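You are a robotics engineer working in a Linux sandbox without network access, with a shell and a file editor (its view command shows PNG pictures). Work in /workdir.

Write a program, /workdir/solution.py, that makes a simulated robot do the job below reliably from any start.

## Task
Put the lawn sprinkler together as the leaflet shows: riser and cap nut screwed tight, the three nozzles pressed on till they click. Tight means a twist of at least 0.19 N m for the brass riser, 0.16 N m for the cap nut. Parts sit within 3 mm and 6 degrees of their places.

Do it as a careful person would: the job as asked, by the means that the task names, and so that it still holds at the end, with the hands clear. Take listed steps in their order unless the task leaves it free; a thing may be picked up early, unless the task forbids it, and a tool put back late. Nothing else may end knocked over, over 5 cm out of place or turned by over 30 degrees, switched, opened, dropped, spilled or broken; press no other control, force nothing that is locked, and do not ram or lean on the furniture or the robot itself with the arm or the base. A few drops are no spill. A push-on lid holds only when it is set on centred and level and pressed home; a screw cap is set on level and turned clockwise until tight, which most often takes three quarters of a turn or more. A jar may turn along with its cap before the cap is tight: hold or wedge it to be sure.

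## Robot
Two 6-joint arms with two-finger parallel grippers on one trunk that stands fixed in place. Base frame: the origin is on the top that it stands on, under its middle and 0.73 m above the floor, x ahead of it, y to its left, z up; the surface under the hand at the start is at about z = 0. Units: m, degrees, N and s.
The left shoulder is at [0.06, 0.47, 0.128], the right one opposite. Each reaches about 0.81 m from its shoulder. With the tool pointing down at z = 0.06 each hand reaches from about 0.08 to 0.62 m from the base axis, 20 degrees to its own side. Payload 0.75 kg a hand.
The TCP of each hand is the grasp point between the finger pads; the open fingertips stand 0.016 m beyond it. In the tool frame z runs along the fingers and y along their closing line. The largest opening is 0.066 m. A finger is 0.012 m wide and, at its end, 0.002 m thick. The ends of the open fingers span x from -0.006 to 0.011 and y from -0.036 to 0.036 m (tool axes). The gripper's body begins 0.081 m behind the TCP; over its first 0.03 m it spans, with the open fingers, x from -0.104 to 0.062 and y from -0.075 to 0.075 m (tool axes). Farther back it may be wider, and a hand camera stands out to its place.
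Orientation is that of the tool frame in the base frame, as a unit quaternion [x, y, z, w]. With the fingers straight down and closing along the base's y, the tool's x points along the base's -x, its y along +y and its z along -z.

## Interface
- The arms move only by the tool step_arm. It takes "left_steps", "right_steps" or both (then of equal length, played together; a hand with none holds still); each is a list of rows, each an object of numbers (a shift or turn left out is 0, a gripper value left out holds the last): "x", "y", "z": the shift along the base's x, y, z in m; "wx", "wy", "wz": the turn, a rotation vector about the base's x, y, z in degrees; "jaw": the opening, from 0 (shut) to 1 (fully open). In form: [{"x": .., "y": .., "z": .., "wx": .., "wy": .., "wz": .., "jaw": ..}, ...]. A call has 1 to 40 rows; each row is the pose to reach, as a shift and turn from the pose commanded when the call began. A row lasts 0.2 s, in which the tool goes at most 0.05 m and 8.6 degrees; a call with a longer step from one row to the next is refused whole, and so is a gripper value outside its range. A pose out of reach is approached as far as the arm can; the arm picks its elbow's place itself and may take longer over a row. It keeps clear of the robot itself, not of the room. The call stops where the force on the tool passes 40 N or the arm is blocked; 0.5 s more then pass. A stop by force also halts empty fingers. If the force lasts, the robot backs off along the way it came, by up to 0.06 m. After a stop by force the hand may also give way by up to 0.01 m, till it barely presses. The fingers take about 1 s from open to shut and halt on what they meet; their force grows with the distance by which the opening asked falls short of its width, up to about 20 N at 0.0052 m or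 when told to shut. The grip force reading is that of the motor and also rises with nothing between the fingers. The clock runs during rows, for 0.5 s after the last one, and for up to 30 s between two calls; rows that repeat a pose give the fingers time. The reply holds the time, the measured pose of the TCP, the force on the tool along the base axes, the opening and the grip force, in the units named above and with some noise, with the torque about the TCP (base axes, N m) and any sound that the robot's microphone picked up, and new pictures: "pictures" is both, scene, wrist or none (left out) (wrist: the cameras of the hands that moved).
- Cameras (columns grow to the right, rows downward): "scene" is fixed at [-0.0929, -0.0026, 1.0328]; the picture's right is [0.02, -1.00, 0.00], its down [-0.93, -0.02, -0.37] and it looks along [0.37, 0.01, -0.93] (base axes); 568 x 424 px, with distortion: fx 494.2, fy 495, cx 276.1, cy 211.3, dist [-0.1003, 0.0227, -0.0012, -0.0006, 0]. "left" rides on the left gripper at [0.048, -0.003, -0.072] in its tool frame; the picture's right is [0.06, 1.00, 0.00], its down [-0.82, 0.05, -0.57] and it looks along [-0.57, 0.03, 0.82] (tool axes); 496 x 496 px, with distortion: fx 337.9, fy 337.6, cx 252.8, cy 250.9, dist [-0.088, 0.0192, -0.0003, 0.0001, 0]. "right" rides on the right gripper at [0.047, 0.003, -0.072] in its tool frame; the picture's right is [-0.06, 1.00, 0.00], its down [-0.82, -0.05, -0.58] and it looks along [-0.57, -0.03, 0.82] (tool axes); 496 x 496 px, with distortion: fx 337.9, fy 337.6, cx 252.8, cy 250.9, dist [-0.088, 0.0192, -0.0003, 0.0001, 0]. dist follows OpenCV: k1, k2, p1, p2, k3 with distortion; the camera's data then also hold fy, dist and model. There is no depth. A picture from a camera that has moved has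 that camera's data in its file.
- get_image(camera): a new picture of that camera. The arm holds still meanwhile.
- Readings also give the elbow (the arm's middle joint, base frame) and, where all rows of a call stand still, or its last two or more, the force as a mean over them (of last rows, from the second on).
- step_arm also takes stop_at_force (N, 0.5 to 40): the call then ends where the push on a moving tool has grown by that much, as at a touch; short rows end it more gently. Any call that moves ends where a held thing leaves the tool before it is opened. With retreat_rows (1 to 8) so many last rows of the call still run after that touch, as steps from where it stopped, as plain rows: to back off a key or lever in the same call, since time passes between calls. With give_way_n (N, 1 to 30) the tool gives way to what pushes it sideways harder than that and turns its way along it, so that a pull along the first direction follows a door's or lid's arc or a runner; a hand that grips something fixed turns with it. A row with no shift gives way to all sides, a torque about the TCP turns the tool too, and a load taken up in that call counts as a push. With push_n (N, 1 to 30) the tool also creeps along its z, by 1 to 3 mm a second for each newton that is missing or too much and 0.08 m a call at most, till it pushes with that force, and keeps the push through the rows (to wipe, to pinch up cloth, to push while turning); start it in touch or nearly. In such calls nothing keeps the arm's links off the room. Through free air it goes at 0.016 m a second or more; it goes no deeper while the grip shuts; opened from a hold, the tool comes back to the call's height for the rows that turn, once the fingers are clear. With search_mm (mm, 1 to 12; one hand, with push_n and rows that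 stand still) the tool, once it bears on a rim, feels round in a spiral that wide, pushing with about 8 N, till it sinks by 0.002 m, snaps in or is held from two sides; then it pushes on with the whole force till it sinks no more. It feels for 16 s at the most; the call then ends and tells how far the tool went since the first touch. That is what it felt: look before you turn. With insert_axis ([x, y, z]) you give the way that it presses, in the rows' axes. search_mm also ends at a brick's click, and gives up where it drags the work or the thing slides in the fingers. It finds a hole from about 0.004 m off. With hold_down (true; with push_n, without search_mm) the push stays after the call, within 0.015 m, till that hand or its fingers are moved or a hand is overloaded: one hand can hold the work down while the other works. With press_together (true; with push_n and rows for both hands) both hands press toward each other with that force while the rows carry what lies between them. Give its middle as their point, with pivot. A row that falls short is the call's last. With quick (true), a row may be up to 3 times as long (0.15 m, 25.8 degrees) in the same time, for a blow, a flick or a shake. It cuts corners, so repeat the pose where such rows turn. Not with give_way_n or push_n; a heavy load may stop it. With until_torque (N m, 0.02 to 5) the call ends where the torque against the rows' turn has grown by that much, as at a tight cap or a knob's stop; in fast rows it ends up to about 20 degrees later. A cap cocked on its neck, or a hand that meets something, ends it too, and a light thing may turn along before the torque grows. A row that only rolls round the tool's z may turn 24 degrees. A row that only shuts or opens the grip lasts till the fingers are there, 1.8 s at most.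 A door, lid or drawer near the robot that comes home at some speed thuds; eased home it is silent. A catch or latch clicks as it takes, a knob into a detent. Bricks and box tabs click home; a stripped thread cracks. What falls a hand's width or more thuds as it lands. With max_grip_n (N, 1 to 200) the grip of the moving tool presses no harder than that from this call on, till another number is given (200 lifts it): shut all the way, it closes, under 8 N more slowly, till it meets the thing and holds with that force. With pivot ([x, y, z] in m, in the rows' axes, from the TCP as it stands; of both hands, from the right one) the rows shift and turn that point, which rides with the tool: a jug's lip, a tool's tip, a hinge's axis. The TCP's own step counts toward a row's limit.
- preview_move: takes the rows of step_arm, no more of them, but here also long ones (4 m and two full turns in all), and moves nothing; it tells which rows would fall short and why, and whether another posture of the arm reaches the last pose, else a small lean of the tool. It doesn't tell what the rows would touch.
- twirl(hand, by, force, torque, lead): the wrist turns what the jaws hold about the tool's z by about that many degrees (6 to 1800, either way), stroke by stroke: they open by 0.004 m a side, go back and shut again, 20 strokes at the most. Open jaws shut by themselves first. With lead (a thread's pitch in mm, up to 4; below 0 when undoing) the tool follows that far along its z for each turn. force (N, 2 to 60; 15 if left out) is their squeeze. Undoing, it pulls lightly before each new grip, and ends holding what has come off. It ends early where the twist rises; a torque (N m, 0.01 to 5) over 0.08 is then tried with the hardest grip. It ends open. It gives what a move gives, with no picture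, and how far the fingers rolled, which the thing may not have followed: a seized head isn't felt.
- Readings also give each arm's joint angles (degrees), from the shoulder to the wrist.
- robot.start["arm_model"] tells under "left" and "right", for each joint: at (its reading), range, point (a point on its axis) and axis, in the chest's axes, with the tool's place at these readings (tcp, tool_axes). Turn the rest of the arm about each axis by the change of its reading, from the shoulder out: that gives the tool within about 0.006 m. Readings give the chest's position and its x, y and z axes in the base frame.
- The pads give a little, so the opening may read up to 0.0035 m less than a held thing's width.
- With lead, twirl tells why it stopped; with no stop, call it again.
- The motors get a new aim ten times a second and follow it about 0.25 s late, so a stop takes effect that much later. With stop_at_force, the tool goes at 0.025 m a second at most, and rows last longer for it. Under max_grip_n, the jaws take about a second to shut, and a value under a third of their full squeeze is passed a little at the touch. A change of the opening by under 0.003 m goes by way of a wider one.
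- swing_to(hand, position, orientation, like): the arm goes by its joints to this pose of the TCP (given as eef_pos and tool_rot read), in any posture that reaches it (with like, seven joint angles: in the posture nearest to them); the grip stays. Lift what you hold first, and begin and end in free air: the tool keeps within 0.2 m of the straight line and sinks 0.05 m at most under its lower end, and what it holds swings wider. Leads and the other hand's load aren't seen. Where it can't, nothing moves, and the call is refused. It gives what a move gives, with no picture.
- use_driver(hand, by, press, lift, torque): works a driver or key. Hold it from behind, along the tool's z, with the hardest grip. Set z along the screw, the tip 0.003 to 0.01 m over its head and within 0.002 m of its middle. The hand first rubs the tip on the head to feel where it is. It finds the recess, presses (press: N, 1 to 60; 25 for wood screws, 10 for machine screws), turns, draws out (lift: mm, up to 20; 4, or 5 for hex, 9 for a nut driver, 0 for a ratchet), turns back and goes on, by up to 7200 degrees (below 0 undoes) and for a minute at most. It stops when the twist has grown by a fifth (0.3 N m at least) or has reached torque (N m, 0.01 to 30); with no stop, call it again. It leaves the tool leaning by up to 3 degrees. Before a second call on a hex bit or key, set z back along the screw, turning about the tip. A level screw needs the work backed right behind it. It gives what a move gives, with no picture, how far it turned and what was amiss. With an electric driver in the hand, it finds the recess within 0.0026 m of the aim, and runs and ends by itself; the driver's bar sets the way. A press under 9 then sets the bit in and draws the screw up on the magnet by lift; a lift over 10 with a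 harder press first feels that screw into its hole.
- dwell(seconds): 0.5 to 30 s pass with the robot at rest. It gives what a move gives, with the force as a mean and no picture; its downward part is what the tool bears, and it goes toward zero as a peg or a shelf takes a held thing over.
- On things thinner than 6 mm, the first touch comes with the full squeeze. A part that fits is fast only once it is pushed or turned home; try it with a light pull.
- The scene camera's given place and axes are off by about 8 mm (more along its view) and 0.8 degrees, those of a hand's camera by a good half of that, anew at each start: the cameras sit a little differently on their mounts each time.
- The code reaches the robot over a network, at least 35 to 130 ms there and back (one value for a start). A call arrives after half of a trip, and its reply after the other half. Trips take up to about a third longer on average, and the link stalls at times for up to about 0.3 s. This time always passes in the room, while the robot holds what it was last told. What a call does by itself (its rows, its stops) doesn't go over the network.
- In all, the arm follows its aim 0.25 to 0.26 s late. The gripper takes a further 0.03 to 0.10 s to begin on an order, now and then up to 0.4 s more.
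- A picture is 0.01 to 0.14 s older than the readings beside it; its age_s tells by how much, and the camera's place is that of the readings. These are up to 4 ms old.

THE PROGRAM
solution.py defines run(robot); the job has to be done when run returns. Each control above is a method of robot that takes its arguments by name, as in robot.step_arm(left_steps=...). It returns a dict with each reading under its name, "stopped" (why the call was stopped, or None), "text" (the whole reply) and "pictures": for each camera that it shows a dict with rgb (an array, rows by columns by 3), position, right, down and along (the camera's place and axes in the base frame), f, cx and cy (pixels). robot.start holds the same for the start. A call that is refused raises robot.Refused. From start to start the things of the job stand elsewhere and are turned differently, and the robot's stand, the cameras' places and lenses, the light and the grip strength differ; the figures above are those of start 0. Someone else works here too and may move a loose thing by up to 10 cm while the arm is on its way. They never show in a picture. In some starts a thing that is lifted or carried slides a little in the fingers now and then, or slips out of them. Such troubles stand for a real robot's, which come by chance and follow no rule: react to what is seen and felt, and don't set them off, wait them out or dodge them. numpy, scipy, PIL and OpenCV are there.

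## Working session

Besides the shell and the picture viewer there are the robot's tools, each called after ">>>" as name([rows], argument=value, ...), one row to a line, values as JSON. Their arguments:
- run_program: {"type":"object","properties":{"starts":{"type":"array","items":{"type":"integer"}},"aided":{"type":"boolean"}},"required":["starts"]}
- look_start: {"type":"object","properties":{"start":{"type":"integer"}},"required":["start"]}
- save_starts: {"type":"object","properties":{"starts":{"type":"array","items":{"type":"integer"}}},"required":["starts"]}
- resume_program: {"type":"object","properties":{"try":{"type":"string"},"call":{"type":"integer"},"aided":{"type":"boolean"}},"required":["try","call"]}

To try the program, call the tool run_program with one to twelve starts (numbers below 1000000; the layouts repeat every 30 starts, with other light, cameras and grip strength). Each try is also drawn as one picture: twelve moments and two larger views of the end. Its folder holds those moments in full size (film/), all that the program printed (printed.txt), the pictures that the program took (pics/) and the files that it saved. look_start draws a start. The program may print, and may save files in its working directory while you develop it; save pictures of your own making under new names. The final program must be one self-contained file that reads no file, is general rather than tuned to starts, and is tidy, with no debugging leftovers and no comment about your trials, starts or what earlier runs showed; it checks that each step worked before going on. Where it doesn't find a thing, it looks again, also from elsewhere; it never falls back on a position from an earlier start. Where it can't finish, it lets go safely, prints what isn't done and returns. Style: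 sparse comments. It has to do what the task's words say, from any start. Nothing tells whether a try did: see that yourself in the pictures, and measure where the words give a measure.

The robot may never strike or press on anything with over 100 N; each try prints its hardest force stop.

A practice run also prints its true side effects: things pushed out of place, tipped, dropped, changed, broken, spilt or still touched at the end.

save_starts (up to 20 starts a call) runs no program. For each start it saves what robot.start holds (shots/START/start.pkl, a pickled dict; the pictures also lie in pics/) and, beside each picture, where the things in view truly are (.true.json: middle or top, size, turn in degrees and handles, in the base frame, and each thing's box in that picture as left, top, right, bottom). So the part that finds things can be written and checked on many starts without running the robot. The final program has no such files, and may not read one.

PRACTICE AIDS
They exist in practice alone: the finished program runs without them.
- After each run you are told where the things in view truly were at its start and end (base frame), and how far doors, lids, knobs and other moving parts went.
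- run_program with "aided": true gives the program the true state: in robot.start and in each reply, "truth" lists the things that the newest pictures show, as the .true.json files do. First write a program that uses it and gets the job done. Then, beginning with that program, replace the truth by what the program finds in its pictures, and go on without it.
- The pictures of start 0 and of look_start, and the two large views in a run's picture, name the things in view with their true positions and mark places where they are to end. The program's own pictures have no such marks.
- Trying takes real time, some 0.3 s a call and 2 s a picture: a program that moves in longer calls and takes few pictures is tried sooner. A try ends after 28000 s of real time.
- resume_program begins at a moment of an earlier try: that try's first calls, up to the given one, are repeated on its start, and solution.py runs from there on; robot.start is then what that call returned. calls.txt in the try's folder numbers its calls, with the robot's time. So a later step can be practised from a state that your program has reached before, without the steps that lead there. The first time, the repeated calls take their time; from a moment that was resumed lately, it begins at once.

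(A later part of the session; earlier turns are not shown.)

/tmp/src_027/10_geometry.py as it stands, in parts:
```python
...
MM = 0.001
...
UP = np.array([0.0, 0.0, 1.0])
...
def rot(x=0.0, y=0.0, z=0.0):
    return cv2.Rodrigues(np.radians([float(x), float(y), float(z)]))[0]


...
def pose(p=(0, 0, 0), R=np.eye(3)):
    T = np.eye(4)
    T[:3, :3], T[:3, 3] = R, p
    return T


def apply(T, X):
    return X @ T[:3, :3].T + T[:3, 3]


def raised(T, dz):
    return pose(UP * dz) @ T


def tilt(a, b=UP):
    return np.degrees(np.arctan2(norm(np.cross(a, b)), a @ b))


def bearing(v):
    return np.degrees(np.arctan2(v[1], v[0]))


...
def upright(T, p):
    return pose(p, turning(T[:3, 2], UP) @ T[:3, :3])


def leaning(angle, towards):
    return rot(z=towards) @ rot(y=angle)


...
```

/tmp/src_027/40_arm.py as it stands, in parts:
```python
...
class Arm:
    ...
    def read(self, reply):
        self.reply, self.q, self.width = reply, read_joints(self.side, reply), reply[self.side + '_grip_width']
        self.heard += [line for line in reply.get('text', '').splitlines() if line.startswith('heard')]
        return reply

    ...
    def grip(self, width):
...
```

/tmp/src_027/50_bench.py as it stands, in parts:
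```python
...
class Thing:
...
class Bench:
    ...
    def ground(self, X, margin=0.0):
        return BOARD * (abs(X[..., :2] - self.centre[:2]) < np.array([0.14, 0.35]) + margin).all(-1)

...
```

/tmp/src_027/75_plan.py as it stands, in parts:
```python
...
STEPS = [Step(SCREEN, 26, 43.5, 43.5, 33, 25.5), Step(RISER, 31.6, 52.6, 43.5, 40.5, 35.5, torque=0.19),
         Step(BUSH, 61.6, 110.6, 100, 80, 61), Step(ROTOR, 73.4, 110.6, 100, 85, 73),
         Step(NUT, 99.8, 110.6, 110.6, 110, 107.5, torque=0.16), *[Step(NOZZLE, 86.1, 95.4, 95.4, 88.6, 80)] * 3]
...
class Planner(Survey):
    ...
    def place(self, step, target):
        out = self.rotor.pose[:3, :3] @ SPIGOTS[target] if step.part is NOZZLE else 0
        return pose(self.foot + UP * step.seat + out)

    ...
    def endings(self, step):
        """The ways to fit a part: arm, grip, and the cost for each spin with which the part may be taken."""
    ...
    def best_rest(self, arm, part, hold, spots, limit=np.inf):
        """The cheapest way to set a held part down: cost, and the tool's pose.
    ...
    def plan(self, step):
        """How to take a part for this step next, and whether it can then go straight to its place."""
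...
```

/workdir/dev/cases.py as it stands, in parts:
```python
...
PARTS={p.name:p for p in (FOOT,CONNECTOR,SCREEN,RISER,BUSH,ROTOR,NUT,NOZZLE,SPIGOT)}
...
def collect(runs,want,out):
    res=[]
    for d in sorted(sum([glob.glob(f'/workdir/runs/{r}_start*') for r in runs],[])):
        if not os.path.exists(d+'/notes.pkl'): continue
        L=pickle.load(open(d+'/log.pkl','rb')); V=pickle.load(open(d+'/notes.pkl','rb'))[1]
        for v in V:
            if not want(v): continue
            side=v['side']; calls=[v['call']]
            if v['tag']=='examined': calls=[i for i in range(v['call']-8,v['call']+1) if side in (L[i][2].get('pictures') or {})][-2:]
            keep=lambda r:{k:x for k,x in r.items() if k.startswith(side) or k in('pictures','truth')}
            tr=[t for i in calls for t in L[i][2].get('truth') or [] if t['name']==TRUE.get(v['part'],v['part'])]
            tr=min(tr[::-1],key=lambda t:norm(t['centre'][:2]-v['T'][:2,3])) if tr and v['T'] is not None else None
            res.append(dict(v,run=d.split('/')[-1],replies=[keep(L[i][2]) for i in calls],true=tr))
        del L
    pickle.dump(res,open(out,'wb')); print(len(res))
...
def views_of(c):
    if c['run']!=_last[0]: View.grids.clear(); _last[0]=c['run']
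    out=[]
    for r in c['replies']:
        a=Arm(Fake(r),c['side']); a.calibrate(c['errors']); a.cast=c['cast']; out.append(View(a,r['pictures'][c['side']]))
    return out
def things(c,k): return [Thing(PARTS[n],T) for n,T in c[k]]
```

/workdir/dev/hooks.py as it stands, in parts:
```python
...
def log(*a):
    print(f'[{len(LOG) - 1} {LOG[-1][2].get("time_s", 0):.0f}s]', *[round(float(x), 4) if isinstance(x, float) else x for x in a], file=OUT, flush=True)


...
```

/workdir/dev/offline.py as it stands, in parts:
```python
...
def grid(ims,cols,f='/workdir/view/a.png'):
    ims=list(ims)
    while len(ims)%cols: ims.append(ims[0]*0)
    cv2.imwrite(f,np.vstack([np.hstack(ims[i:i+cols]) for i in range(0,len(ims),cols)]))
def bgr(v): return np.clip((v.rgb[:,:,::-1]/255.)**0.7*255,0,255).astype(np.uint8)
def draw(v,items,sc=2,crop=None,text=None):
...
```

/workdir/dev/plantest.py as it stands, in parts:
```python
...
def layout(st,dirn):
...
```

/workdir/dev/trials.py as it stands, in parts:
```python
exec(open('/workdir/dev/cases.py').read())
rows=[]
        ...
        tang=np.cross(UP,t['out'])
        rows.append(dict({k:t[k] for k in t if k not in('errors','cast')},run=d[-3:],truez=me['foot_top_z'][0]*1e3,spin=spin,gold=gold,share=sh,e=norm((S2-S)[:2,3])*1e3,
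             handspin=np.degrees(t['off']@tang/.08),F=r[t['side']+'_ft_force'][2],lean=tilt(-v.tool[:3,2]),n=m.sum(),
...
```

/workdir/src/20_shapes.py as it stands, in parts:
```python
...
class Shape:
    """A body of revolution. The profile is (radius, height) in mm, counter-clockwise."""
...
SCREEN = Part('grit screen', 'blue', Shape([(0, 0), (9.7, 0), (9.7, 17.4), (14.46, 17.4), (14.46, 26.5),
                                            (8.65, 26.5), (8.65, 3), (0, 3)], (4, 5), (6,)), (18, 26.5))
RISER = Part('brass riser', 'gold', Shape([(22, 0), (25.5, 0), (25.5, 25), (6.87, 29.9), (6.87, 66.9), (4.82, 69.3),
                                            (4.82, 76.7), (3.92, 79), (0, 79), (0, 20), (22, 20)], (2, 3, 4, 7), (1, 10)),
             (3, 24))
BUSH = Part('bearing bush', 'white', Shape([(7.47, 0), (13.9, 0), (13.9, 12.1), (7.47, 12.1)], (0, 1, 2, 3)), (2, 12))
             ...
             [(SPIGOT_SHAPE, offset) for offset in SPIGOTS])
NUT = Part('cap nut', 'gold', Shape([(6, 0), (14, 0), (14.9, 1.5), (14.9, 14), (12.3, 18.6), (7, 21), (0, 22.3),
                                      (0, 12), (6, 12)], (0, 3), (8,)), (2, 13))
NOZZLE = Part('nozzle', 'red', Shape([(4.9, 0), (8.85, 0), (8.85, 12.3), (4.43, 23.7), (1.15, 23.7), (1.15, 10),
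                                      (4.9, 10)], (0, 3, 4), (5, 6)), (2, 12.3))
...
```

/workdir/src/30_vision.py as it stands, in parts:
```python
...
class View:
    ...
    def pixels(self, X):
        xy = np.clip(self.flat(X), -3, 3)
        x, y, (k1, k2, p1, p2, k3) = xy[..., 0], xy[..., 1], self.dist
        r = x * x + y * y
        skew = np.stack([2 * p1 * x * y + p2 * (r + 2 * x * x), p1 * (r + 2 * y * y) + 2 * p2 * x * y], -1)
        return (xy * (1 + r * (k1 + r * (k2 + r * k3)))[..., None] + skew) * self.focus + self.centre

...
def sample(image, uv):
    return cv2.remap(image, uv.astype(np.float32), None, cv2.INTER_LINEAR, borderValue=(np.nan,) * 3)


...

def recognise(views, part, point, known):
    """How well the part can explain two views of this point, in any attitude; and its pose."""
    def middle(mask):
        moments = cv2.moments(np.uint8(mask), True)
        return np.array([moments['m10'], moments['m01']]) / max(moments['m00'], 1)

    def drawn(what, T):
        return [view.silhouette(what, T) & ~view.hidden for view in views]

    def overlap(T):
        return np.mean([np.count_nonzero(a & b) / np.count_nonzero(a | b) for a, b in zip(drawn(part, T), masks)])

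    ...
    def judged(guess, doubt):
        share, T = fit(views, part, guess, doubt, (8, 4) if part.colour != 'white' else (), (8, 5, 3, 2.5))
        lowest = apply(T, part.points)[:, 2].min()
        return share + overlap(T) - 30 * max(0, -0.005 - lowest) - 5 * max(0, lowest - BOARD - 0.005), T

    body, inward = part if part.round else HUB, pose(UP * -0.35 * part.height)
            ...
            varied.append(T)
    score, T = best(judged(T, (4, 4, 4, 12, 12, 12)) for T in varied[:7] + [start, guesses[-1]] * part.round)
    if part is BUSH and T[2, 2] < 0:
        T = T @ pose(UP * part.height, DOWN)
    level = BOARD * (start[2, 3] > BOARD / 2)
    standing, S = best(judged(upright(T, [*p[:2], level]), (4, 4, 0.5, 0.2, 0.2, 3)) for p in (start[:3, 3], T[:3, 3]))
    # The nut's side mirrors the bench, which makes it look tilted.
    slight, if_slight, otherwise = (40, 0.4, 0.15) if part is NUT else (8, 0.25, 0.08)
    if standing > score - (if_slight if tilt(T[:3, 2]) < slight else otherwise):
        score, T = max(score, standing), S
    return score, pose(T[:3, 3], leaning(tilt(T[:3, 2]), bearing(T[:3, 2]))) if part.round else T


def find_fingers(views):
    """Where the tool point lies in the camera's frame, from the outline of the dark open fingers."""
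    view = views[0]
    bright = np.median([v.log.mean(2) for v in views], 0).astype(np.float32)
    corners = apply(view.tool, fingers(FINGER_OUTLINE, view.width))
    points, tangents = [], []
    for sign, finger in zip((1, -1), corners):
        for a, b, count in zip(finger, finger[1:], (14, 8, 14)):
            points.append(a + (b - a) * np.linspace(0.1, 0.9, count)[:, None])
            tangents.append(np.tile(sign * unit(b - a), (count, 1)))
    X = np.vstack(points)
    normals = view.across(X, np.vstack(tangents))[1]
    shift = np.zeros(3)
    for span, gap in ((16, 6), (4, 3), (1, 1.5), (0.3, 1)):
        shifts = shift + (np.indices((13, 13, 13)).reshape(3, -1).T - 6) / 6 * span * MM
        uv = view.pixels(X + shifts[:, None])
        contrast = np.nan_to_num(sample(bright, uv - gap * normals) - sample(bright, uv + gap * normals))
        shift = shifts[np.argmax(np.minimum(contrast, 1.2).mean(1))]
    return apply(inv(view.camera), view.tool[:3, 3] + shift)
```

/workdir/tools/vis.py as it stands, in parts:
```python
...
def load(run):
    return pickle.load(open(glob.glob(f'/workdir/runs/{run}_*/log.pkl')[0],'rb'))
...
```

```bash
cd /workdir; cat > /tmp/c6.py <<'EOF'
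exec(open('/workdir/dev/cases.py').read())
C=pickle.load(open('/tmp/nut28.pkl','rb'))
ims=[]
def crop(v,T,text,half=0.028):
    c=v.pixels(apply(T,UP*0.008)); r=half*338/norm(v.eye-T[:3,3])
    im=cv2.resize(bgr(v),None,fx=4,fy=4,interpolation=cv2.INTER_CUBIC)
    im=cv2.resize(cv2.getRectSubPix(im,(int(r*8),)*2,tuple(c*4)),(260,260),interpolation=cv2.INTER_AREA)
    cv2.putText(im,text,(3,13),0,0.42,(0,255,255),1); return im
for c in C:
    if '400' in c['run'] and (c['call'] in(344,347,369,371,378,383,460,632,636,643,648,670,683) or c['tag']=='examined' and 590<c['call']<730):
        for v in views_of(c): ims.append(crop(v,c['T'],c['tag']+' %d t%.0f|%s'%(c['call'],tilt(c['T'][:3,2]),c['true'] and c['true']['tilt'])))
print(len(ims))
grid(ims[:20],5)
EOF
python3 /tmp/c6.py;  grep -v "step left\| cal \|text: stops\|coloured\|twist\|foot foot" runs/028_start400/out.txt | awk -F'[[ ]' '$2>=610 && $2<=740' | cut -c1-190 | head -60
```

```text
18
[615 823s] held cap nut share 0.67 pos [361.95 130.13 129.12] tilt 0.0 moved [-0.09  0.08 -0.19  0.49  0.51  0.  ] TRUE [0.366, 0.128] 0.121 t173 y62
[615 823s] SEAT cap nut [ 0.93 -0.41 17.24] inside 10.2 tilt 0.0314
[616 824s] SETBACK cap nut the cap nut would not go on
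[618 826s] rest 0.9621 [0.39 0.31 0.03] 15.0 1.3368
[621 832s] held cap nut share 0.75 pos [386.76 312.66  29.44] tilt 1.7 moved [-0.15  0.16  0.07  0.05  0.01 -0.  ] TRUE [0.394, 0.31] 0.022 t173 y48
[632 847s] examined cap nut share 1.51 pos [392.93 308.09  17.58] tilt 1.3 moved  TRUE [0.399, 0.305] 0.012 t180 y48
[634 853s] rotor rotor share 0.62 pos [363.03 130.95  84.55] tilt 0.0 moved [ 0.34 -0.2  -0.26 -0.04  0.03  0.1 ] TRUE [0.377, 0.117] 0.085 t0 y-102
[634 853s] perch cap nut share 0.25 pos [362.61 130.9  123.97] tilt 0.1 moved [-0.07 -0.25 12.76  0.07 -0.05  0.  ] TRUE [0.399, 0.305] 0.012 t180 y48
[634 853s] plan cap nut 0.1252 direct left 0.0 squeeze 0.0
[636 859s] loose cap nut share 0.74 pos [393.43 307.72  16.25] tilt 1.3 moved [ 0.49 -0.37 -1.33 -0.01  0.07  0.  ] TRUE [0.399, 0.305] 0.012 t180 y48
[639 862s] at grasp [ 0.96  0.3  -0.72  0.09 -0.34 -0.13]
[641 864s] gripped 0.029 33.4
[643 866s] held cap nut share 0.70 pos [391.59 307.96  50.77] tilt 9.4 moved [-0.84 -0.42  4.48 -6.16 -8.04 -0.16] TRUE [0.398, 0.305] 0.042 t180 y48
[645 869s] held cap nut share 0.72 pos [361.29 129.54 148.63] tilt 5.3 moved [ 0.31 -0.42  0.51 -3.81 -3.94  0.01] TRUE [0.366, 0.127] 0.137 t170 y39
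[648 872s] held cap nut share 0.72 pos [364.67 129.73 141.12] tilt 1.6 moved [ 0.11 -0.19  0.46 -1.13 -1.13 -0.01] TRUE [0.369, 0.128] 0.128 t165 y39
[670 890s] held cap nut share 0.30 pos [360.   132.24 113.78] tilt 6.8 moved [-2.53  2.27 -5.47  5.11  5.05  0.05] TRUE [0.366, 0.129] 0.12 t173 y31
[670 890s] SEAT cap nut [-1.98  1.77  1.71] inside 10.2 tilt 6.8446
[672 893s] held cap nut share 0.44 pos [355.7  132.77 134.09] tilt 5.3 moved [-2.26  2.74 -2.13 -2.07 -1.89  0.01] TRUE [0.364, 0.127] 0.143 t173 y31
[675 896s] held cap nut share 0.46 pos [360.31 131.23 140.98] tilt 0.3 moved [-1.59  1.56  0.24  0.26  0.29 -0.  ] TRUE [0.369, 0.125] 0.149 t171 y31
[683 903s] held cap nut share 0.52 pos [360.03 131.89 115.96] tilt 1.7 moved [-1.89  1.28 -3.99  1.57  1.38  0.  ] TRUE [0.37, 0.125] 0.128 t171 y31
[683 903s] SEAT cap nut [-2.23  1.17  3.99] inside 10.2 tilt 1.7472
[687 907s] perch cap nut share 0.68 pos [361.35 130.44 121.77] tilt 0.2 moved [-0.73 -0.24 10.18  0.03 -0.18  0.  ] TRUE [0.417, 0.076] 0.016 t23 y56
[689 913s] perch cap nut share 0.12 pos [362.67 130.87 120.69] tilt 0.1 moved [ 0.04  0.45  8.83 -0.13 -0.    0.  ] TRUE [0.417, 0.076] 0.016 t23 y56
[689 913s] SETBACK cap nut the cap nut is not on its thread
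[695 923s] rotor rotor share 0.53 pos [362.78 130.58  85.1 ] tilt 0.0 moved [ 0.08 -0.06  0.05  0.03  0.01  0.18] TRUE [0.377, 0.117] 0.085 t0 y-102
[695 923s] perch cap nut share 0.26 pos [362.99 130.63 116.52] tilt 0.1 moved [ 0.29 -0.01  5.08  0.03  0.05 -0.  ] TRUE [0.417, 0.076] 0.016 t23 y56
[712 952s] examined cap nut share 1.48 pos [409.41  78.63  34.83] tilt 136.7 moved  TRUE [0.417, 0.076] 0.016 t23 y56
[712 952s] SETBACK cap nut the fingers cannot get at the cap nut
[719 966s] rotor rotor share 0.54 pos [362.79 130.18  85.02] tilt 0.0 moved [ 0.03 -0.3  -0.05 -0.04  0.02  0.03] TRUE [0.377, 0.117] 0.085 t0 y-102
[719 966s] perch cap nut share 0.22 pos [362.99 130.68 124.43] tilt 0.1 moved [ 0.23  0.21 12.96 -0.04  0.05 -0.  ] TRUE [0.417, 0.076] 0.016 t23 y56
[736 996s] examined cap nut share 1.46 pos [409.74  79.47  34.38] tilt 140.0 moved  TRUE [0.417, 0.076] 0.016 t23 y56
[736 996s] SETBACK cap nut the fingers cannot get at the cap nut
```

View /workdir/view/a.png

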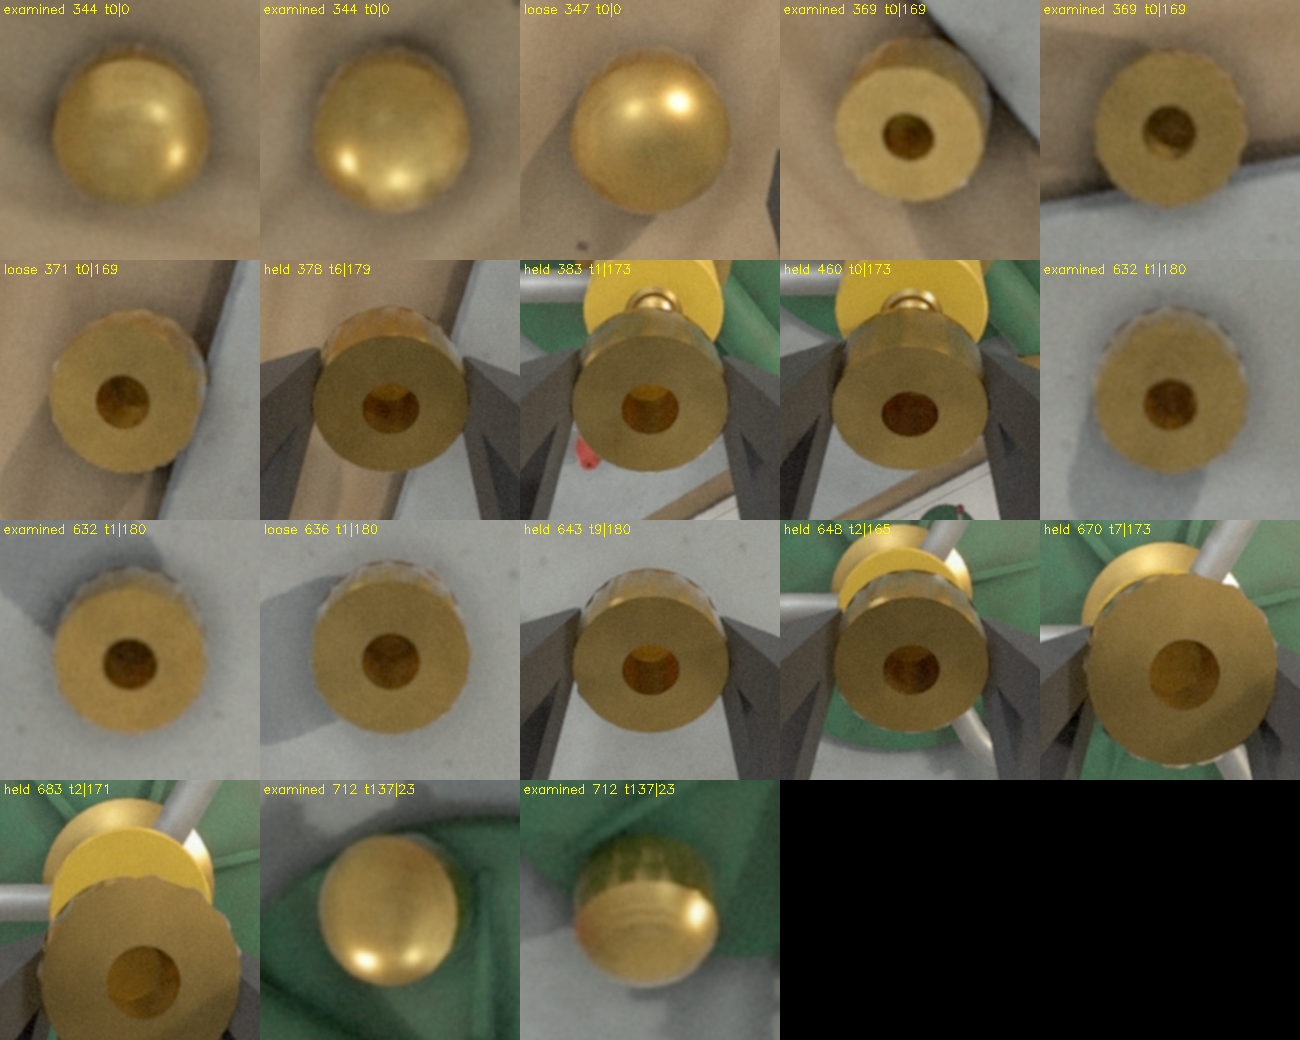

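```bash
cd /workdir; head -30 dev/exp14.py; cat > /tmp/c6.py <<'EOF'
exec(open('/workdir/dev/cases.py').read())
C=[c for c in pickle.load(open('/tmp/nut28.pkl','rb')) if '400' in c['run'] and c['call'] in (632,636)]
for c in C:
    for v in views_of(c):
        mid=c['T'][:3,3]; z=0.0345
        u=v.pixels(np.array([*mid[:2],z])); L=v.log.mean(2)
        # resample the plane
        g=np.arange(-25,25.01,0.1)*MM; X=np.stack(np.meshgrid(g+mid[0],g+mid[1]),-1); X=np.dstack([X,X[...,0]*0+z])
        P=sample(L,v.pixels(X)); dark=(P<np.percentile(P[150:350,150:350],60)-0.35).astype(np.uint8)
        n,lab,st,cen=cv2.connectedComponentsWithStats(dark); k=1+np.argmin(norm(cen[1:]-250,axis=1)); cx,cy=cen[k]
        a=np.radians(np.arange(0,360,5)); r=np.arange(0,180,5.0)
        prof=sample(P,np.stack([cx+r[:,None]*np.cos(a),cy+r[:,None]*np.sin(a)],-1)); 
        G=sample(sample(v.log[...,1]-v.log[...,2],v.pixels(X)),np.stack([cx+r[:,None]*np.cos(a),cy+r[:,None]*np.sin(a)],-1))
        print(c['call'],'hole r',np.sqrt(st[k,4]/np.pi)/10,'light',np.median(prof,1)[6:16].round(2),'gb',np.percentile(G,25,axis=1)[25:34].round(2))
EOF
python3 /tmp/c6.py
```

```text
def nudge2(self, goal, tip, gain, learn):
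    weight = 1 / np.array([0.25 * MM, 0.25 * MM, 0.7 * MM, 0.45, 0.45, 1.5])
    J, error = jacobian(self.q + self.zeros, tip) * weight[:, None], self.miss(goal, tip) * weight
    error[[0, 1, 3, 4, 5]] *= gain
    change, free = np.linalg.solve(J, error), np.ones(6, bool)
    for backward in ([0, 0.5, 0, 0.6, 0, 0.8], [0.04, 0.4, 0.3, 0.5, 0.1, 0.8]):
        free &= abs(change) > np.where(change * self.lag < 0, backward, [0, 0, 0, 0.35, 0, 0.3])
        change = np.zeros(6)
        if free.any():
            change[free] = np.linalg.lstsq(J[:, free], error, rcond=None)[0]
    before = self.sag
    self.play([self.q + change])
    self.sag = before + learn * (self.sag - before)


def nudge3(self, goal, tip, gain, kick):
    """Increments on the aim; the shoulder only goes on in its direction."""
    weight = 1 / np.array([0.25 * MM, 0.25 * MM, 0.7 * MM, 0.45, 0.45, 1.5])
    J, error = jacobian(self.q + self.zeros, tip) * weight[:, None], self.miss(goal, tip) * weight
    error[[0, 1, 3, 4, 5]] *= gain
    change, free = np.linalg.solve(J, error), np.ones(6, bool)
    for backward in ([0, 0.5, 0, 0.6, 0, 0.8], [0.04, 0.4, 0.3, 0.5, 0.1, 0.8]):
        free &= abs(change) > np.where(change * self.way < 0, backward, [0, 0, 0, 0.35, 0, 0.3])
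        change = np.zeros(6)
        if free.any():
            change[free] = np.linalg.lstsq(J[:, free], error, rcond=None)[0]
    way = np.where(change, np.sign(change), self.way)
    self.steer([self.aim + change + (way - self.way) * friction(self.q) * kick]); self.way = way


632 hole r 5.251207998175447 light [3.3  3.32 3.37 3.48 3.76 4.05 4.22 4.27 4.27 4.27] gb [0.64 0.61 0.54 0.42 0.28 0.16 0.08 0.05 0.03]
632 hole r 5.352669694218298 light [3.32 3.33 3.33 3.44 3.8  4.17 4.37 4.43 4.43 4.43] gb [0.7  0.67 0.59 0.45 0.31 0.19 0.12 0.08 0.06]
636 hole r 5.319562846864298 light [3.38 3.39 3.43 3.47 3.66 4.04 4.25 4.26 4.26 4.27] gb [0.64 0.63 0.61 0.47 0.27 0.13 0.07 0.05 0.04]
```

```bash
cd /workdir; cp -r src /tmp/src_028; python3 - <<'EOF'
import re
p='src/20_shapes.py'; s=open(p).read()
s=s.replace("""Shape([(6, 0), (14, 0), (14.9, 1.5), (14.9, 14), (12.3, 18.6), (7, 21), (0, 22.3),
                                      (0, 12), (6, 12)], (0, 3), (8,)), (2, 13))""","""Shape([(5.1, 0), (14.3, 0), (14.9, 1.5), (14.9, 14), (12.3, 18.6), (7, 21), (0, 22.3),
                                      (0, 12), (5.1, 12)], (0, 1, 3), (8,)), (2, 13))""")
open(p,'w').write(s)
p='src/30_vision.py'; s=open(p).read()
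s=s.replace("""def recognise(views""",'''def bore(view, T):
    """Evidence that the nut's face lies here: 1 if its dark bore shows, -1 if it should and does not."""
    if tilt(-T[:3, 2], view.eye - T[:3, 3]) > 68:
        return 0.0
    ring = NUT.shape.rings[0]
    inside, around = (sample(view.log, view.pixels(apply(T, ring * scale))[None])[0].mean(1) for scale in (0.6, 1.6))
    return np.clip(np.median(np.nan_to_num(around - inside)) / 0.2 - 1.2, -1, 1)


def recognise(views''')
s=s.replace("""        lowest = apply(T, part.points)[:, 2].min()
        return share + overlap(T)""","""        lowest = apply(T, part.points)[:, 2].min()
        share += 0.5 * np.mean([bore(view, T) for view in views]) if part is NUT else 0
        return share + overlap(T)""")
open(p,'w').write(s)
EOF
cat > /tmp/c7.py <<'EOF'
exec(open('/workdir/dev/cases.py').read())
C=[c for c in pickle.load(open('/tmp/nut28.pkl','rb')) if c['tag']=='examined']+[c for c in pickle.load(open('/tmp/ex.pkl','rb')) if c['part']=='cap nut']
src=open('/workdir/src/30_vision.py').read()
src=src[src.index('def recognise'):src.index('def find_fingers')].replace("    if standing > score -","    DBG[:]=[score,standing,tilt(T[:3,2]),T,S]\n    if standing > score -")
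DBG=[]; exec(src); ims=[]
for c in C:
    part=PARTS[c['part']]
    if not c['true'] or c['share']<1.27: continue
    vs=views_of(c); mid=Thing(part,c['T']).middle
    sc,T=recognise(vs,part,mid*[1,1,0]+UP*.02,things(c,'fitted')+things(c,'loose'))
    odd=c['true']['tilt']>3 or abs(tilt(T[:3,2])-c['true']['tilt'])>2 or abs(T[2,3]-c['true']['foot_top_z'][0])>0.002
    if odd:
        print('\n',c['run'][9:],c['call'],'true t%d z%.0f'%(c['true']['tilt'],c['true']['foot_top_z'][0]*1e3),'free %.2f t%.0f'%(DBG[0],DBG[2]),'margin %.2f'%(DBG[0]-DBG[1]),'-> t%.0f'%tilt(T[:3,2]),'low %.1f'%(apply(T,part.points)[:,2].min()*1e3),T[:3,3]*1e3)
        ims+=[draw(v,[(NUT,T)],4,200,'%d t%.0f|%s'%(c['call'],tilt(T[:3,2]),c['true']['tilt'])) for v in vs]
    else: print('%.2f/%.2f'%(sc,DBG[0]-DBG[1]),end=' ')
    sys.stdout.flush()
grid(ims[:24],6)
EOF
timeout 550 python3 /tmp/c7.py
```

```text
1.45/0.03 1.61/0.05 1.54/0.08 1.53/0.10 1.68/0.18 1.68/0.25 1.47/0.04 1.57/0.12 1.54/0.10 1.54/0.27 1.69/0.14 1.46/0.06 1.58/0.24 
 400 369 true t169 z-2 free 2.07 t169 margin 0.73 -> t169 low 0.9 [205.4818 -43.3919  22.8839]

 400 632 true t180 z12 free 2.04 t180 margin 0.94 -> t180 low 10.8 [392.8652 307.946   33.138 ]

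 400 712 true t23 z16 free 1.37 t39 margin 0.35 -> t0 low 12.0 [415.2582  81.0217  12.0366]

 400 736 true t23 z16 free 1.39 t39 margin 0.45 -> t39 low 14.1 [409.4742  80.2642  23.1687]

 400 760 true t23 z16 free 1.35 t40 margin 0.34 -> t40 low 13.8 [409.4194  80.2179  23.1104]

 400 784 true t23 z16 free 1.35 t11 margin 0.33 -> t0 low 12.2 [418.4702  83.3339  12.1534]

 400 808 true t23 z16 free 1.44 t13 margin 0.43 -> t13 low 18.6 [412.5955  82.2008  21.8984]

 400 832 true t23 z16 free 1.38 t14 margin 0.34 -> t0 low 12.2 [415.0492  87.247   12.1802]
1.54/0.02 1.63/0.11 1.48/0.22 1.52/0.03 1.54/0.22 1.55/0.31 1.60/0.15 1.55/0.24 1.64/0.04 1.44/0.02 1.46/0.15 1.57/0.00 1.52/0.13 1.40/0.02 1.50/0.10 1.56/0.08 1.45/0.06 1.56/0.04 
 353 58 true t87 z-5 free 1.67 t87 margin 0.55 -> t87 low 1.8 [ 489.5269 -394.4549   16.5631]
1.61/0.22 1.62/0.17 1.58/0.03 1.63/0.10 1.59/0.00 1.65/0.03 1.54/0.19 1.60/0.27 1.60/0.33 1.48/0.12 1.54/0.17 1.58/0.22 1.61/0.30 1.51/0.22 1.66/0.07 1.51/0.12 1.60/0.11 1.65/0.32 1.67/0.07 1.48/0.05 1.77/0.23 1.52/0.19 1.50/-0.01 1.54/0.17 1.50/0.08 
```

View /workdir/view/a.png

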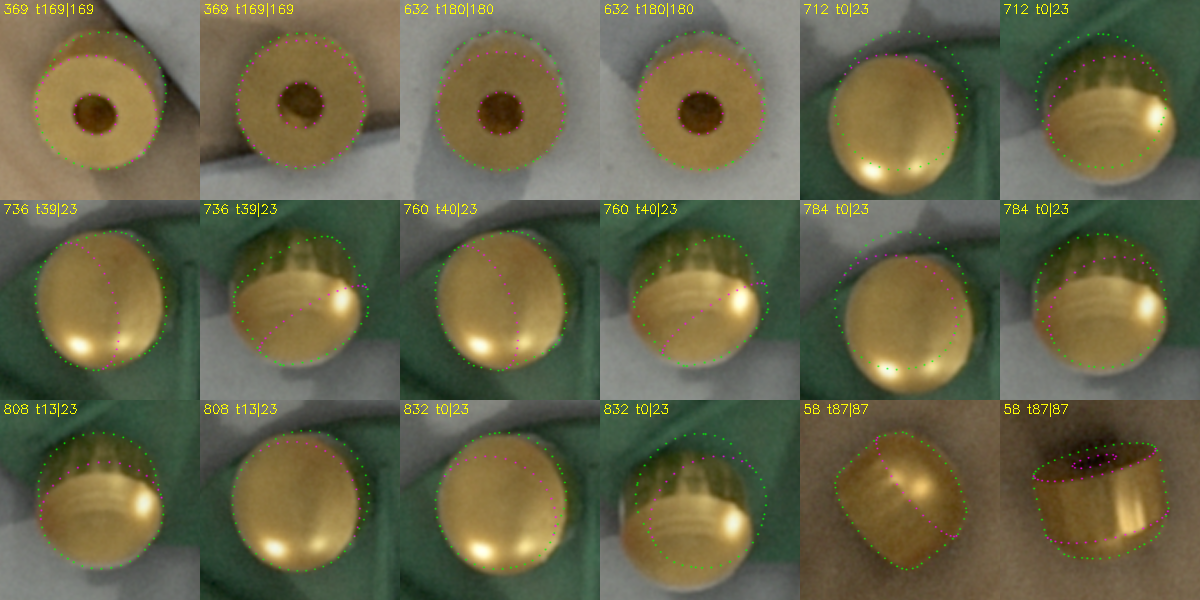

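```bash
cd /workdir; cat dev/drytest.py; cat dev/plantest.py | head -40
```

```text
import sys; ARGS=sys.argv[1:]; __name__='x'
exec(open('/workdir/dev/plantest.py').read())
R=[]; Bench.log=staticmethod(lambda *a:R.append('%s:%d/%.3f/%.3f/%.3f'%(WHERE,*a[1:])))
def dry(st,dirn=0):
    global WHERE
    job=layout(st,dirn); R.clear(); t0=time.time(); worst=[1]; PIC=job.arms[0].robot.start['pictures']; bad=[]
    def play(self,way,width=None,learning=1):
        for q in way:
            for p in np.linspace(self.q,q,12): worst.append(self.elbow_room+.03-self.elbow_out(p))
            self.q=q
        if width is not None: self.width=width
    Arm.play=play; Arm.look=lambda self:1; Arm.grip=lambda self,w:setattr(self,'width',w); Arm.relax=lambda self:None
    for a in job.arms: a.synchronised=True
    for arm in job.arms:
        WHERE='cal'; n=sum(bool(job.look_at(arm, job.foot + UP * 0.015, d, s, l)) for s,l,d in ((0, 30, 0.27), (-85, 0, 0.25), (0, 0, 0.25), (85, 0, 0.25)))
        if n<4: bad.append(f'cal{arm.side[0]}{n}')
    seen=set()
    for arm in job.arms[::-1]:
        WHERE='st'
        for p in job.stations(arm,STATIONS[0]):
            if not job.glance(arm,p): bad.append('station')
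        for t in job.bench.loose:
            WHERE='ex'
            if norm(t.middle-arm.base)<.68 and id(t) not in seen:
                P=job.stereo(arm,t.middle,.26 if t.part is ROTOR else .19,0)
                if P and all(job.look_from(arm,T) for T in P): seen.add(id(t))
    bad+=['unseen '+t.part.name for t in job.bench.loose if id(t) not in seen]; txt=''
    try:
      for step in STEPS:
        k=0; txt+=' '+step.part.name[-4:]+':'
        for _ in range(5):
            WHERE='pick'+step.part.name[-4:]
            (arm,thing,grip),direct=job.plan(step); txt+=f'~{job.bench.squeeze*1e3:.0f}'*bool(job.bench.squeeze)+f"{arm.side[0].upper()}{tilt(-grip[:3,2]):.0f}"
            job.travel(arm,backed(thing.pose@grip),opening(thing.part)); arm.line(thing.pose@grip); job.bench.squeeze=0
            job.bench.loose.remove(thing); job.load,job.hold=thing.part,inv(grip); arm.width=thing.part.width; job.rise(arm,HOVER); WHERE='carry'+step.part.name[-4:]
            if direct:
                k=job.carry(arm,step); T=arm.tool()@job.hold; arm.line(raised(arm.tool(),step.aim-step.top-HOVER))
                if step.part is NOZZLE: job.bare.remove(k)
                job.bench.fitted.append(Thing(step.part,job.place(step,k))); job.release(arm,max(BACK_OFF, step.top + 0.012)); break
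            spots=job.spots(arm,Thing(thing.part,raised(thing.pose,.03)),job.endings(step)); c,T=job.best_rest(arm,thing.part,job.hold,spots)
            job.travel(arm,raised(T,HOVER)); arm.line(T); P=T@job.hold; left=tilt(P[:3,2]); g=job.bench.ground(P[:3,3]); job.release(arm); txt+='>'
            if left<27: P=upright(P,np.r_[P[:2,3],g])
            else:
                P=pose(P[:3,3],leaning({NOZZLE:112,RISER:111,NUT:87,SCREEN:75,BUSH:90}[thing.part],bearing(P[:3,2]))); P=raised(P,g-apply(P,thing.part.points)[:,2].min())
            t=Thing(thing.part,P); WHERE='ex2'; S=job.stereo(arm,t.middle,.26 if t.part is ROTOR else .19,0)
            if not (S and all(job.look_from(arm,T) for T in S)): bad.append('ex2')
            job.bench.loose.append(t)
        job.done+=1
      WHERE='park'
      for a in job.arms: job.park(a)
    except Failure as e: bad.append('FAIL '+WHERE+' '+str(e))
    print(st,'y%.2f'%job.foot[1],txt,'elbow %.3f'%min(worst),bad,R,'%.0fs'%(time.time()-t0),flush=True)
for a in ARGS:
    st,_,d=a.partition(':'); dry(int(st),int(d or 0))
exec(open('/workdir/dev/data.py').read())
np.set_printoptions(precision=3)
Hands.log=staticmethod(lambda *a:None)
def layout(st,dirn):
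    th={}
    for c in ('scene','left','right'):
        for t in json.load(open(f'/workdir/shots/{st}/pics/000_{c}.true.json'))['things']:
            th[(t['name'],tuple(round(x,2) for x in t['centre'][:2]))]=t
    job=Job(Fake(pickle.load(open(f'/workdir/shots/{st}/start.pkl','rb'))))
    c=np.array(([t['centre'] for t in th.values() if t['name']=='grey work board']+[np.array(t['centre'])-[.019,0,0] for t in th.values() if t['name']=='sprinkler foot']+[[.365,t['centre'][1]+.56,0] for t in th.values() if t['name']=='washing basket'])[0]); c[2]=BOARD; job.set_bench(c)
    for t in th.values():
        part=NAMES.get(t['name'])
        if not part: continue
        p=np.array(t['centre']); R=np.eye(3)
        if part is ROTOR: R=rot(z=t['yaw']-44+26.4); p=p+rot(z=t['yaw']-44)@[-.003,-.0155,0]
        if t['tilt']>2:
            d=p[:2]-c[:2]; edge=np.abs(np.abs(d)-[.14,.35]); ax=edge.argmin()
            tw=bearing(np.eye(3)[ax]*np.sign(d[ax])) if t['tilt']<50 else t['yaw']+dirn
            R=leaning(t['tilt'],tw)@R
        T=pose(R=R); P=apply(T,part.points); mid=(P.min(0)+P.max(0))/2
        if t['tilt']>2: p[:2]-=mid[:2]
        z=t['foot_top_z'][0]; z=BOARD*(z>.006) if t['tilt']<50 or 1 else z
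        if t['tilt']>50: z=job.bench.ground(np.array(t['centre']))
        T[:3,3]=[p[0],p[1],z-P[:,2].min()]; job.bench.loose.append(Thing(part,T))
    return job
def simulate(st,dirn=0):
    job=layout(st,dirn); out=[]; t0=time.time()
    for step in STEPS:
        k=0
        txt=step.part.name[-5:]+':'
        if not any(t.part is step.part for t in job.bench.loose): txt+='(unseen)'
        else:
          for _ in range(5):
            try: (arm,thing,grip),direct=job.plan(step)
            except Failure as e: txt+='FAIL '+str(e); break
            job.bench.loose.remove(thing); hold=inv(grip); txt+=f'~{job.bench.squeeze*1e3:.0f}'*bool(job.bench.squeeze); job.bench.squeeze=0
            txt+=f"{arm.side[0].upper()}{tilt(-grip[:3,2]):.0f}"+(f"t{tilt(thing.pose[:3,2]):.0f}" if tilt(thing.pose[:3,2])>2 else '')
            if direct:
                opts=[(c,k) for k in job.targets(step) for c,s in zip(job.put_costs(arm,step,k,hold),SPINS) if step.part.round or s%120==0]
                c,k=cheapest(opts); txt+=f'({c:.1f})'
```

```bash
cd /workdir; cat > /tmp/p1.py <<'EOF'
import sys; __name__='x'
exec(open('/workdir/dev/plantest.py').read().split('if __name__')[0])
def case(st,k,P,label):
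    job=layout(st,0); step=STEPS[k]
    for s in STEPS[:k]:
        job.bench.fitted.append(Thing(s.part,job.place(s,0))); job.bench.loose.remove(next(t for t in job.bench.loose if t.part is s.part)); job.done+=1
        if s.part is NOZZLE: job.bare.remove(0)
    job.bench.loose=[t for t in job.bench.loose if t.part is not step.part]
    P=P(job); job.bench.loose.append(Thing(step.part,P)); txt=''; t0=time.time()
    for _ in range(5):
        try: (arm,thing,grip),direct=job.plan(step)
        except Failure as e: txt+='FAIL '+str(e); break
        job.bench.loose.remove(thing); hold=inv(grip); job.bench.squeeze=0
        txt+=f" {arm.side[0].upper()}{tilt(-grip[:3,2]):.0f}"
        if direct: txt+=' ok'; break
        spots=job.spots(arm,Thing(thing.part,raised(thing.pose,.03)),job.endings(step)); c,T=job.best_rest(arm,thing.part,hold,spots)
        if T is None: txt+=' NOREST'; break
        P=T@hold; left=tilt(P[:3,2]); g=job.bench.ground(P[:3,3]); txt+='>%.0f'%left
        if left<27: P=upright(P,np.r_[P[:2,3],g])
        else:
            P=pose(P[:3,3],leaning({NOZZLE:112,RISER:111,NUT:87,SCREEN:75,BUSH:90}[thing.part],bearing(P[:3,2]))); P=raised(P,g-apply(P,thing.part.points)[:,2].min())
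        job.bench.loose.append(Thing(thing.part,P))
    print(label,txt,'%.0fs'%(time.time()-t0),flush=True)
def lying(part,x,y,t,d=0):
    def f(job):
        P=pose([x,y,0],leaning(t,d)); return raised(P,job.bench.ground(P[:3,3])-apply(P,part.points)[:,2].min())
    return f
case(10,4,lying(NUT,.205,-.043,169,180),'inv edge')
case(10,4,lying(NUT,.393,.308,180),'inv board')
case(10,4,lying(NUT,.26,.1,180),'inv near')
case(10,4,lying(NUT,.415,.081,0),'cone')
case(10,4,lambda j:pose([.4125,.078,.02],leaning(23,-45)),'cone true')
for a in range(0,360,45):
    p=np.array([.365,.13,0])+rot(z=a)[:,0]*.06
    case(10,4,lambda j:pose(p+UP*.023,leaning(18,a)),'cone %d'%a)
for a in range(0,360,45):
    p=np.array([.365,.13,0])+rot(z=a)[:,0]*.1
    case(10,5,lying(NOZZLE,*p[:2],112,a+70),'noz %d'%a)
EOF
timeout 550 python3 /tmp/p1.py 2>&1 | tail -25
```

```text
inv edge  R120>100 R40>5 L0 ok 14s
inv board  L120>100 L40>0 L0 ok 10s
inv near  R120>100 R40>5 L0 ok 15s
cone FAIL the fingers cannot get at the cap nut 3s
cone true  L20 ok 0s
cone 0  L10 ok 0s
cone 45  L10>0 L0 ok 2s
cone 90 FAIL the fingers cannot get at the cap nut 3s
cone 135 FAIL the fingers cannot get at the cap nut 3s
cone 180  L10 ok 1s
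cone 225 FAIL the fingers cannot get at the cap nut 4s
cone 270 FAIL the fingers cannot get at the cap nut 3s
cone 315 FAIL the fingers cannot get at the cap nut 2s
noz 0 FAIL the fingers cannot get at the nozzle 1s
noz 45  L60>20 L0 ok 4s
noz 90  L110>100 L70>20 L0 ok 11s
noz 135  L60>5 L0 ok 4s
noz 180  L60>15 L0 ok 4s
noz 225 FAIL the fingers cannot get at the nozzle 1s
noz 270  R110>100 L60>15 L0 ok 17s
noz 315 FAIL the fingers cannot get at the nozzle 1s
```

```bash
cd /workdir; awk -F'[[ ]' '$2>=384 && $2<=409' runs/028_start400/out.txt | grep "step left\|text" | awk '{printf "%s ", $5}'; echo; awk -F'[[ ]' '$2>=420 && $2<=460' runs/028_start400/out.txt | grep "step left\|text" | awk '{printf "%s ", $5}'; echo
cat > /tmp/s1.py <<'EOF'
import glob,re,collections
cnt=collections.Counter()
for f in sorted(glob.glob('/workdir/runs/02[78]_start*/out.txt')):
    if '400' in f: continue
    seq=[]
    for l in open(f):
        m=re.search(r'step left (-?[\d.]+)',l)
        if m: seq.append(float(m.group(1))); continue
        if 'SEAT' in l and last:
            run=mx=0; at=None
            for a,b in zip(last,last[1:]):
                run=run+1 if a-b<0.5 else 0
                if run>mx: mx,at=run,b
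            cnt[l.split()[3],mx]+=1
            if mx>=3: print(f[14:26],l[:32],mx,at,end=' | ')
        if seq: last=seq
        seq=[]
print(); print(sorted(cnt.items()))
EOF
python3 /tmp/s1.py | cut -c1-2500
```

```text
14.8 10.3 9.8 9.8 9.7 9.7 9.7 9.7 9.6 9.6 9.5 9.5 9.6 9.5 9.3 9.3 9.2 9.2 9.0 8.8 8.0 7.2 7.1 6.9 5.7 
18.0 14.0 9.2 9.0 9.3 9.3 9.1 9.2 9.2 9.2 9.1 9.1 9.1 9.0 9.0 9.2 9.1 9.1 9.1 9.1 9.0 9.0 8.9 8.9 8.9 8.9 8.8 8.8 8.6 9.4 9.5 9.4 9.4 9.4 9.3 9.3 9.3 9.2 9.3 9.2 
027_start362 [105 192s] SEAT grit screen [0.0 3 1.9 | 027_start362 [140 228s] SEAT brass riser [ 0. 3 1.5 | 027_start364 [130 223s] SEAT grit screen [-0. 3 1.0 | 027_start364 [162 254s] SEAT brass riser [-0. 3 1.1 | 027_start364 [342 514s] SEAT cap nut [-0.12   3 1.1 | 027_start366 [150 258s] SEAT brass riser [ 0. 3 0.9 | 027_start368 [288 464s] SEAT bearing bush [ 0 3 1.1 | 027_start369 [173 266s] SEAT brass riser [-0. 4 0.8 | 027_start369 [372 564s] SEAT rotor [ 1.   -1. 3 0.8 | 027_start370 [222 366s] SEAT brass riser [-0. 3 1.1 | 027_start370 [337 550s] SEAT bearing bush [ 0 3 0.7 | 027_start370 [374 590s] SEAT rotor [ 0.44 -0. 4 0.9 | 027_start370 [438 683s] SEAT cap nut [-0.48   4 0.5 | 027_start372 [144 247s] SEAT brass riser [-0. 3 0.6 | 027_start375 [334 528s] SEAT bearing bush [-0 3 1.7 | 027_start375 [402 602s] SEAT cap nut [-0.41 - 3 1.5 | 027_start378 [332 483s] SEAT cap nut [-0.32   3 1.2 | 027_start380 [146 249s] SEAT grit screen [ 0. 3 1.8 | 027_start380 [211 311s] SEAT brass riser [-0. 3 0.8 | 027_start380 [424 598s] SEAT cap nut [-0.33 - 3 1.1 | 028_start381 [141 230s] SEAT brass riser [ 0. 3 1.2 | 028_start382 [262 420s] SEAT bearing bush [ 0 3 0.5 | 028_start382 [330 500s] SEAT cap nut [-0.23 - 3 0.8 | 028_start384 [166 242s] SEAT brass riser [0.1 4 0.7 | 028_start384 [263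 393s] SEAT bearing bush [0. 3 0.5 | 028_start384 [306 441s] SEAT rotor [ 0.31 -1. 3 1.1 | 028_start386 [156 265s] SEAT brass riser [-0. 3 1.1 | 028_start386 [263 436s] SEAT bearing bush [ 0 3 1.0 | 028_start386 [321 514s] SEAT cap nut [0.12 0. 3 0.7 | 028_start387 [105 179s] SEAT grit screen [ 0. 3 1.0 | 028_start387 [171 242s] SEAT brass riser [-0. 3 1.1 | 028_start388 [132 224s] SEAT brass riser [-0. 3 1.0 | 028_start389 [157 267s] SEAT brass riser [-0. 3 1.0 | 028_start399 [104 190s] SEAT grit screen [ 1. 4 0.9 | 028_start399 [283 455s] SEAT bearing bush [ 0 3 1.0 | 028_start399 [381 580s] SEAT cap nut [-0.42 - 3 0.9 | 028_start404 [198 359s] SEAT brass riser [ 0. 3 1.2 | 028_start404 [409 709s] SEAT cap nut [-0.41   3 1.3 | 028_start405 [324 493s] SEAT rotor [0.27 1.35 3 0.8 | 
[(('bearing', 0), 10), (('bearing', 1), 2), (('bearing', 2), 4), (('bearing', 3), 7), (('brass', 0), 11), (('brass', 1), 6), (('brass', 2), 4), (('brass', 3), 12), (('brass', 4), 2), (('cap', 0), 5), (('cap', 1), 2), (('cap', 2), 7), (('cap', 3), 8), (('cap', 4), 1), (('grit', 0), 4), (('grit', 1), 2), (('grit', 2), 13), (('grit', 3), 4), (('grit', 4), 1), (('nozzle', 0), 90), (('nozzle', 1), 34), (('nozzle', 2), 5), (('rotor', 0), 8), (('rotor', 1), 6), (('rotor', 2), 6), (('rotor', 3), 3), (('rotor', 4), 1)]
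```

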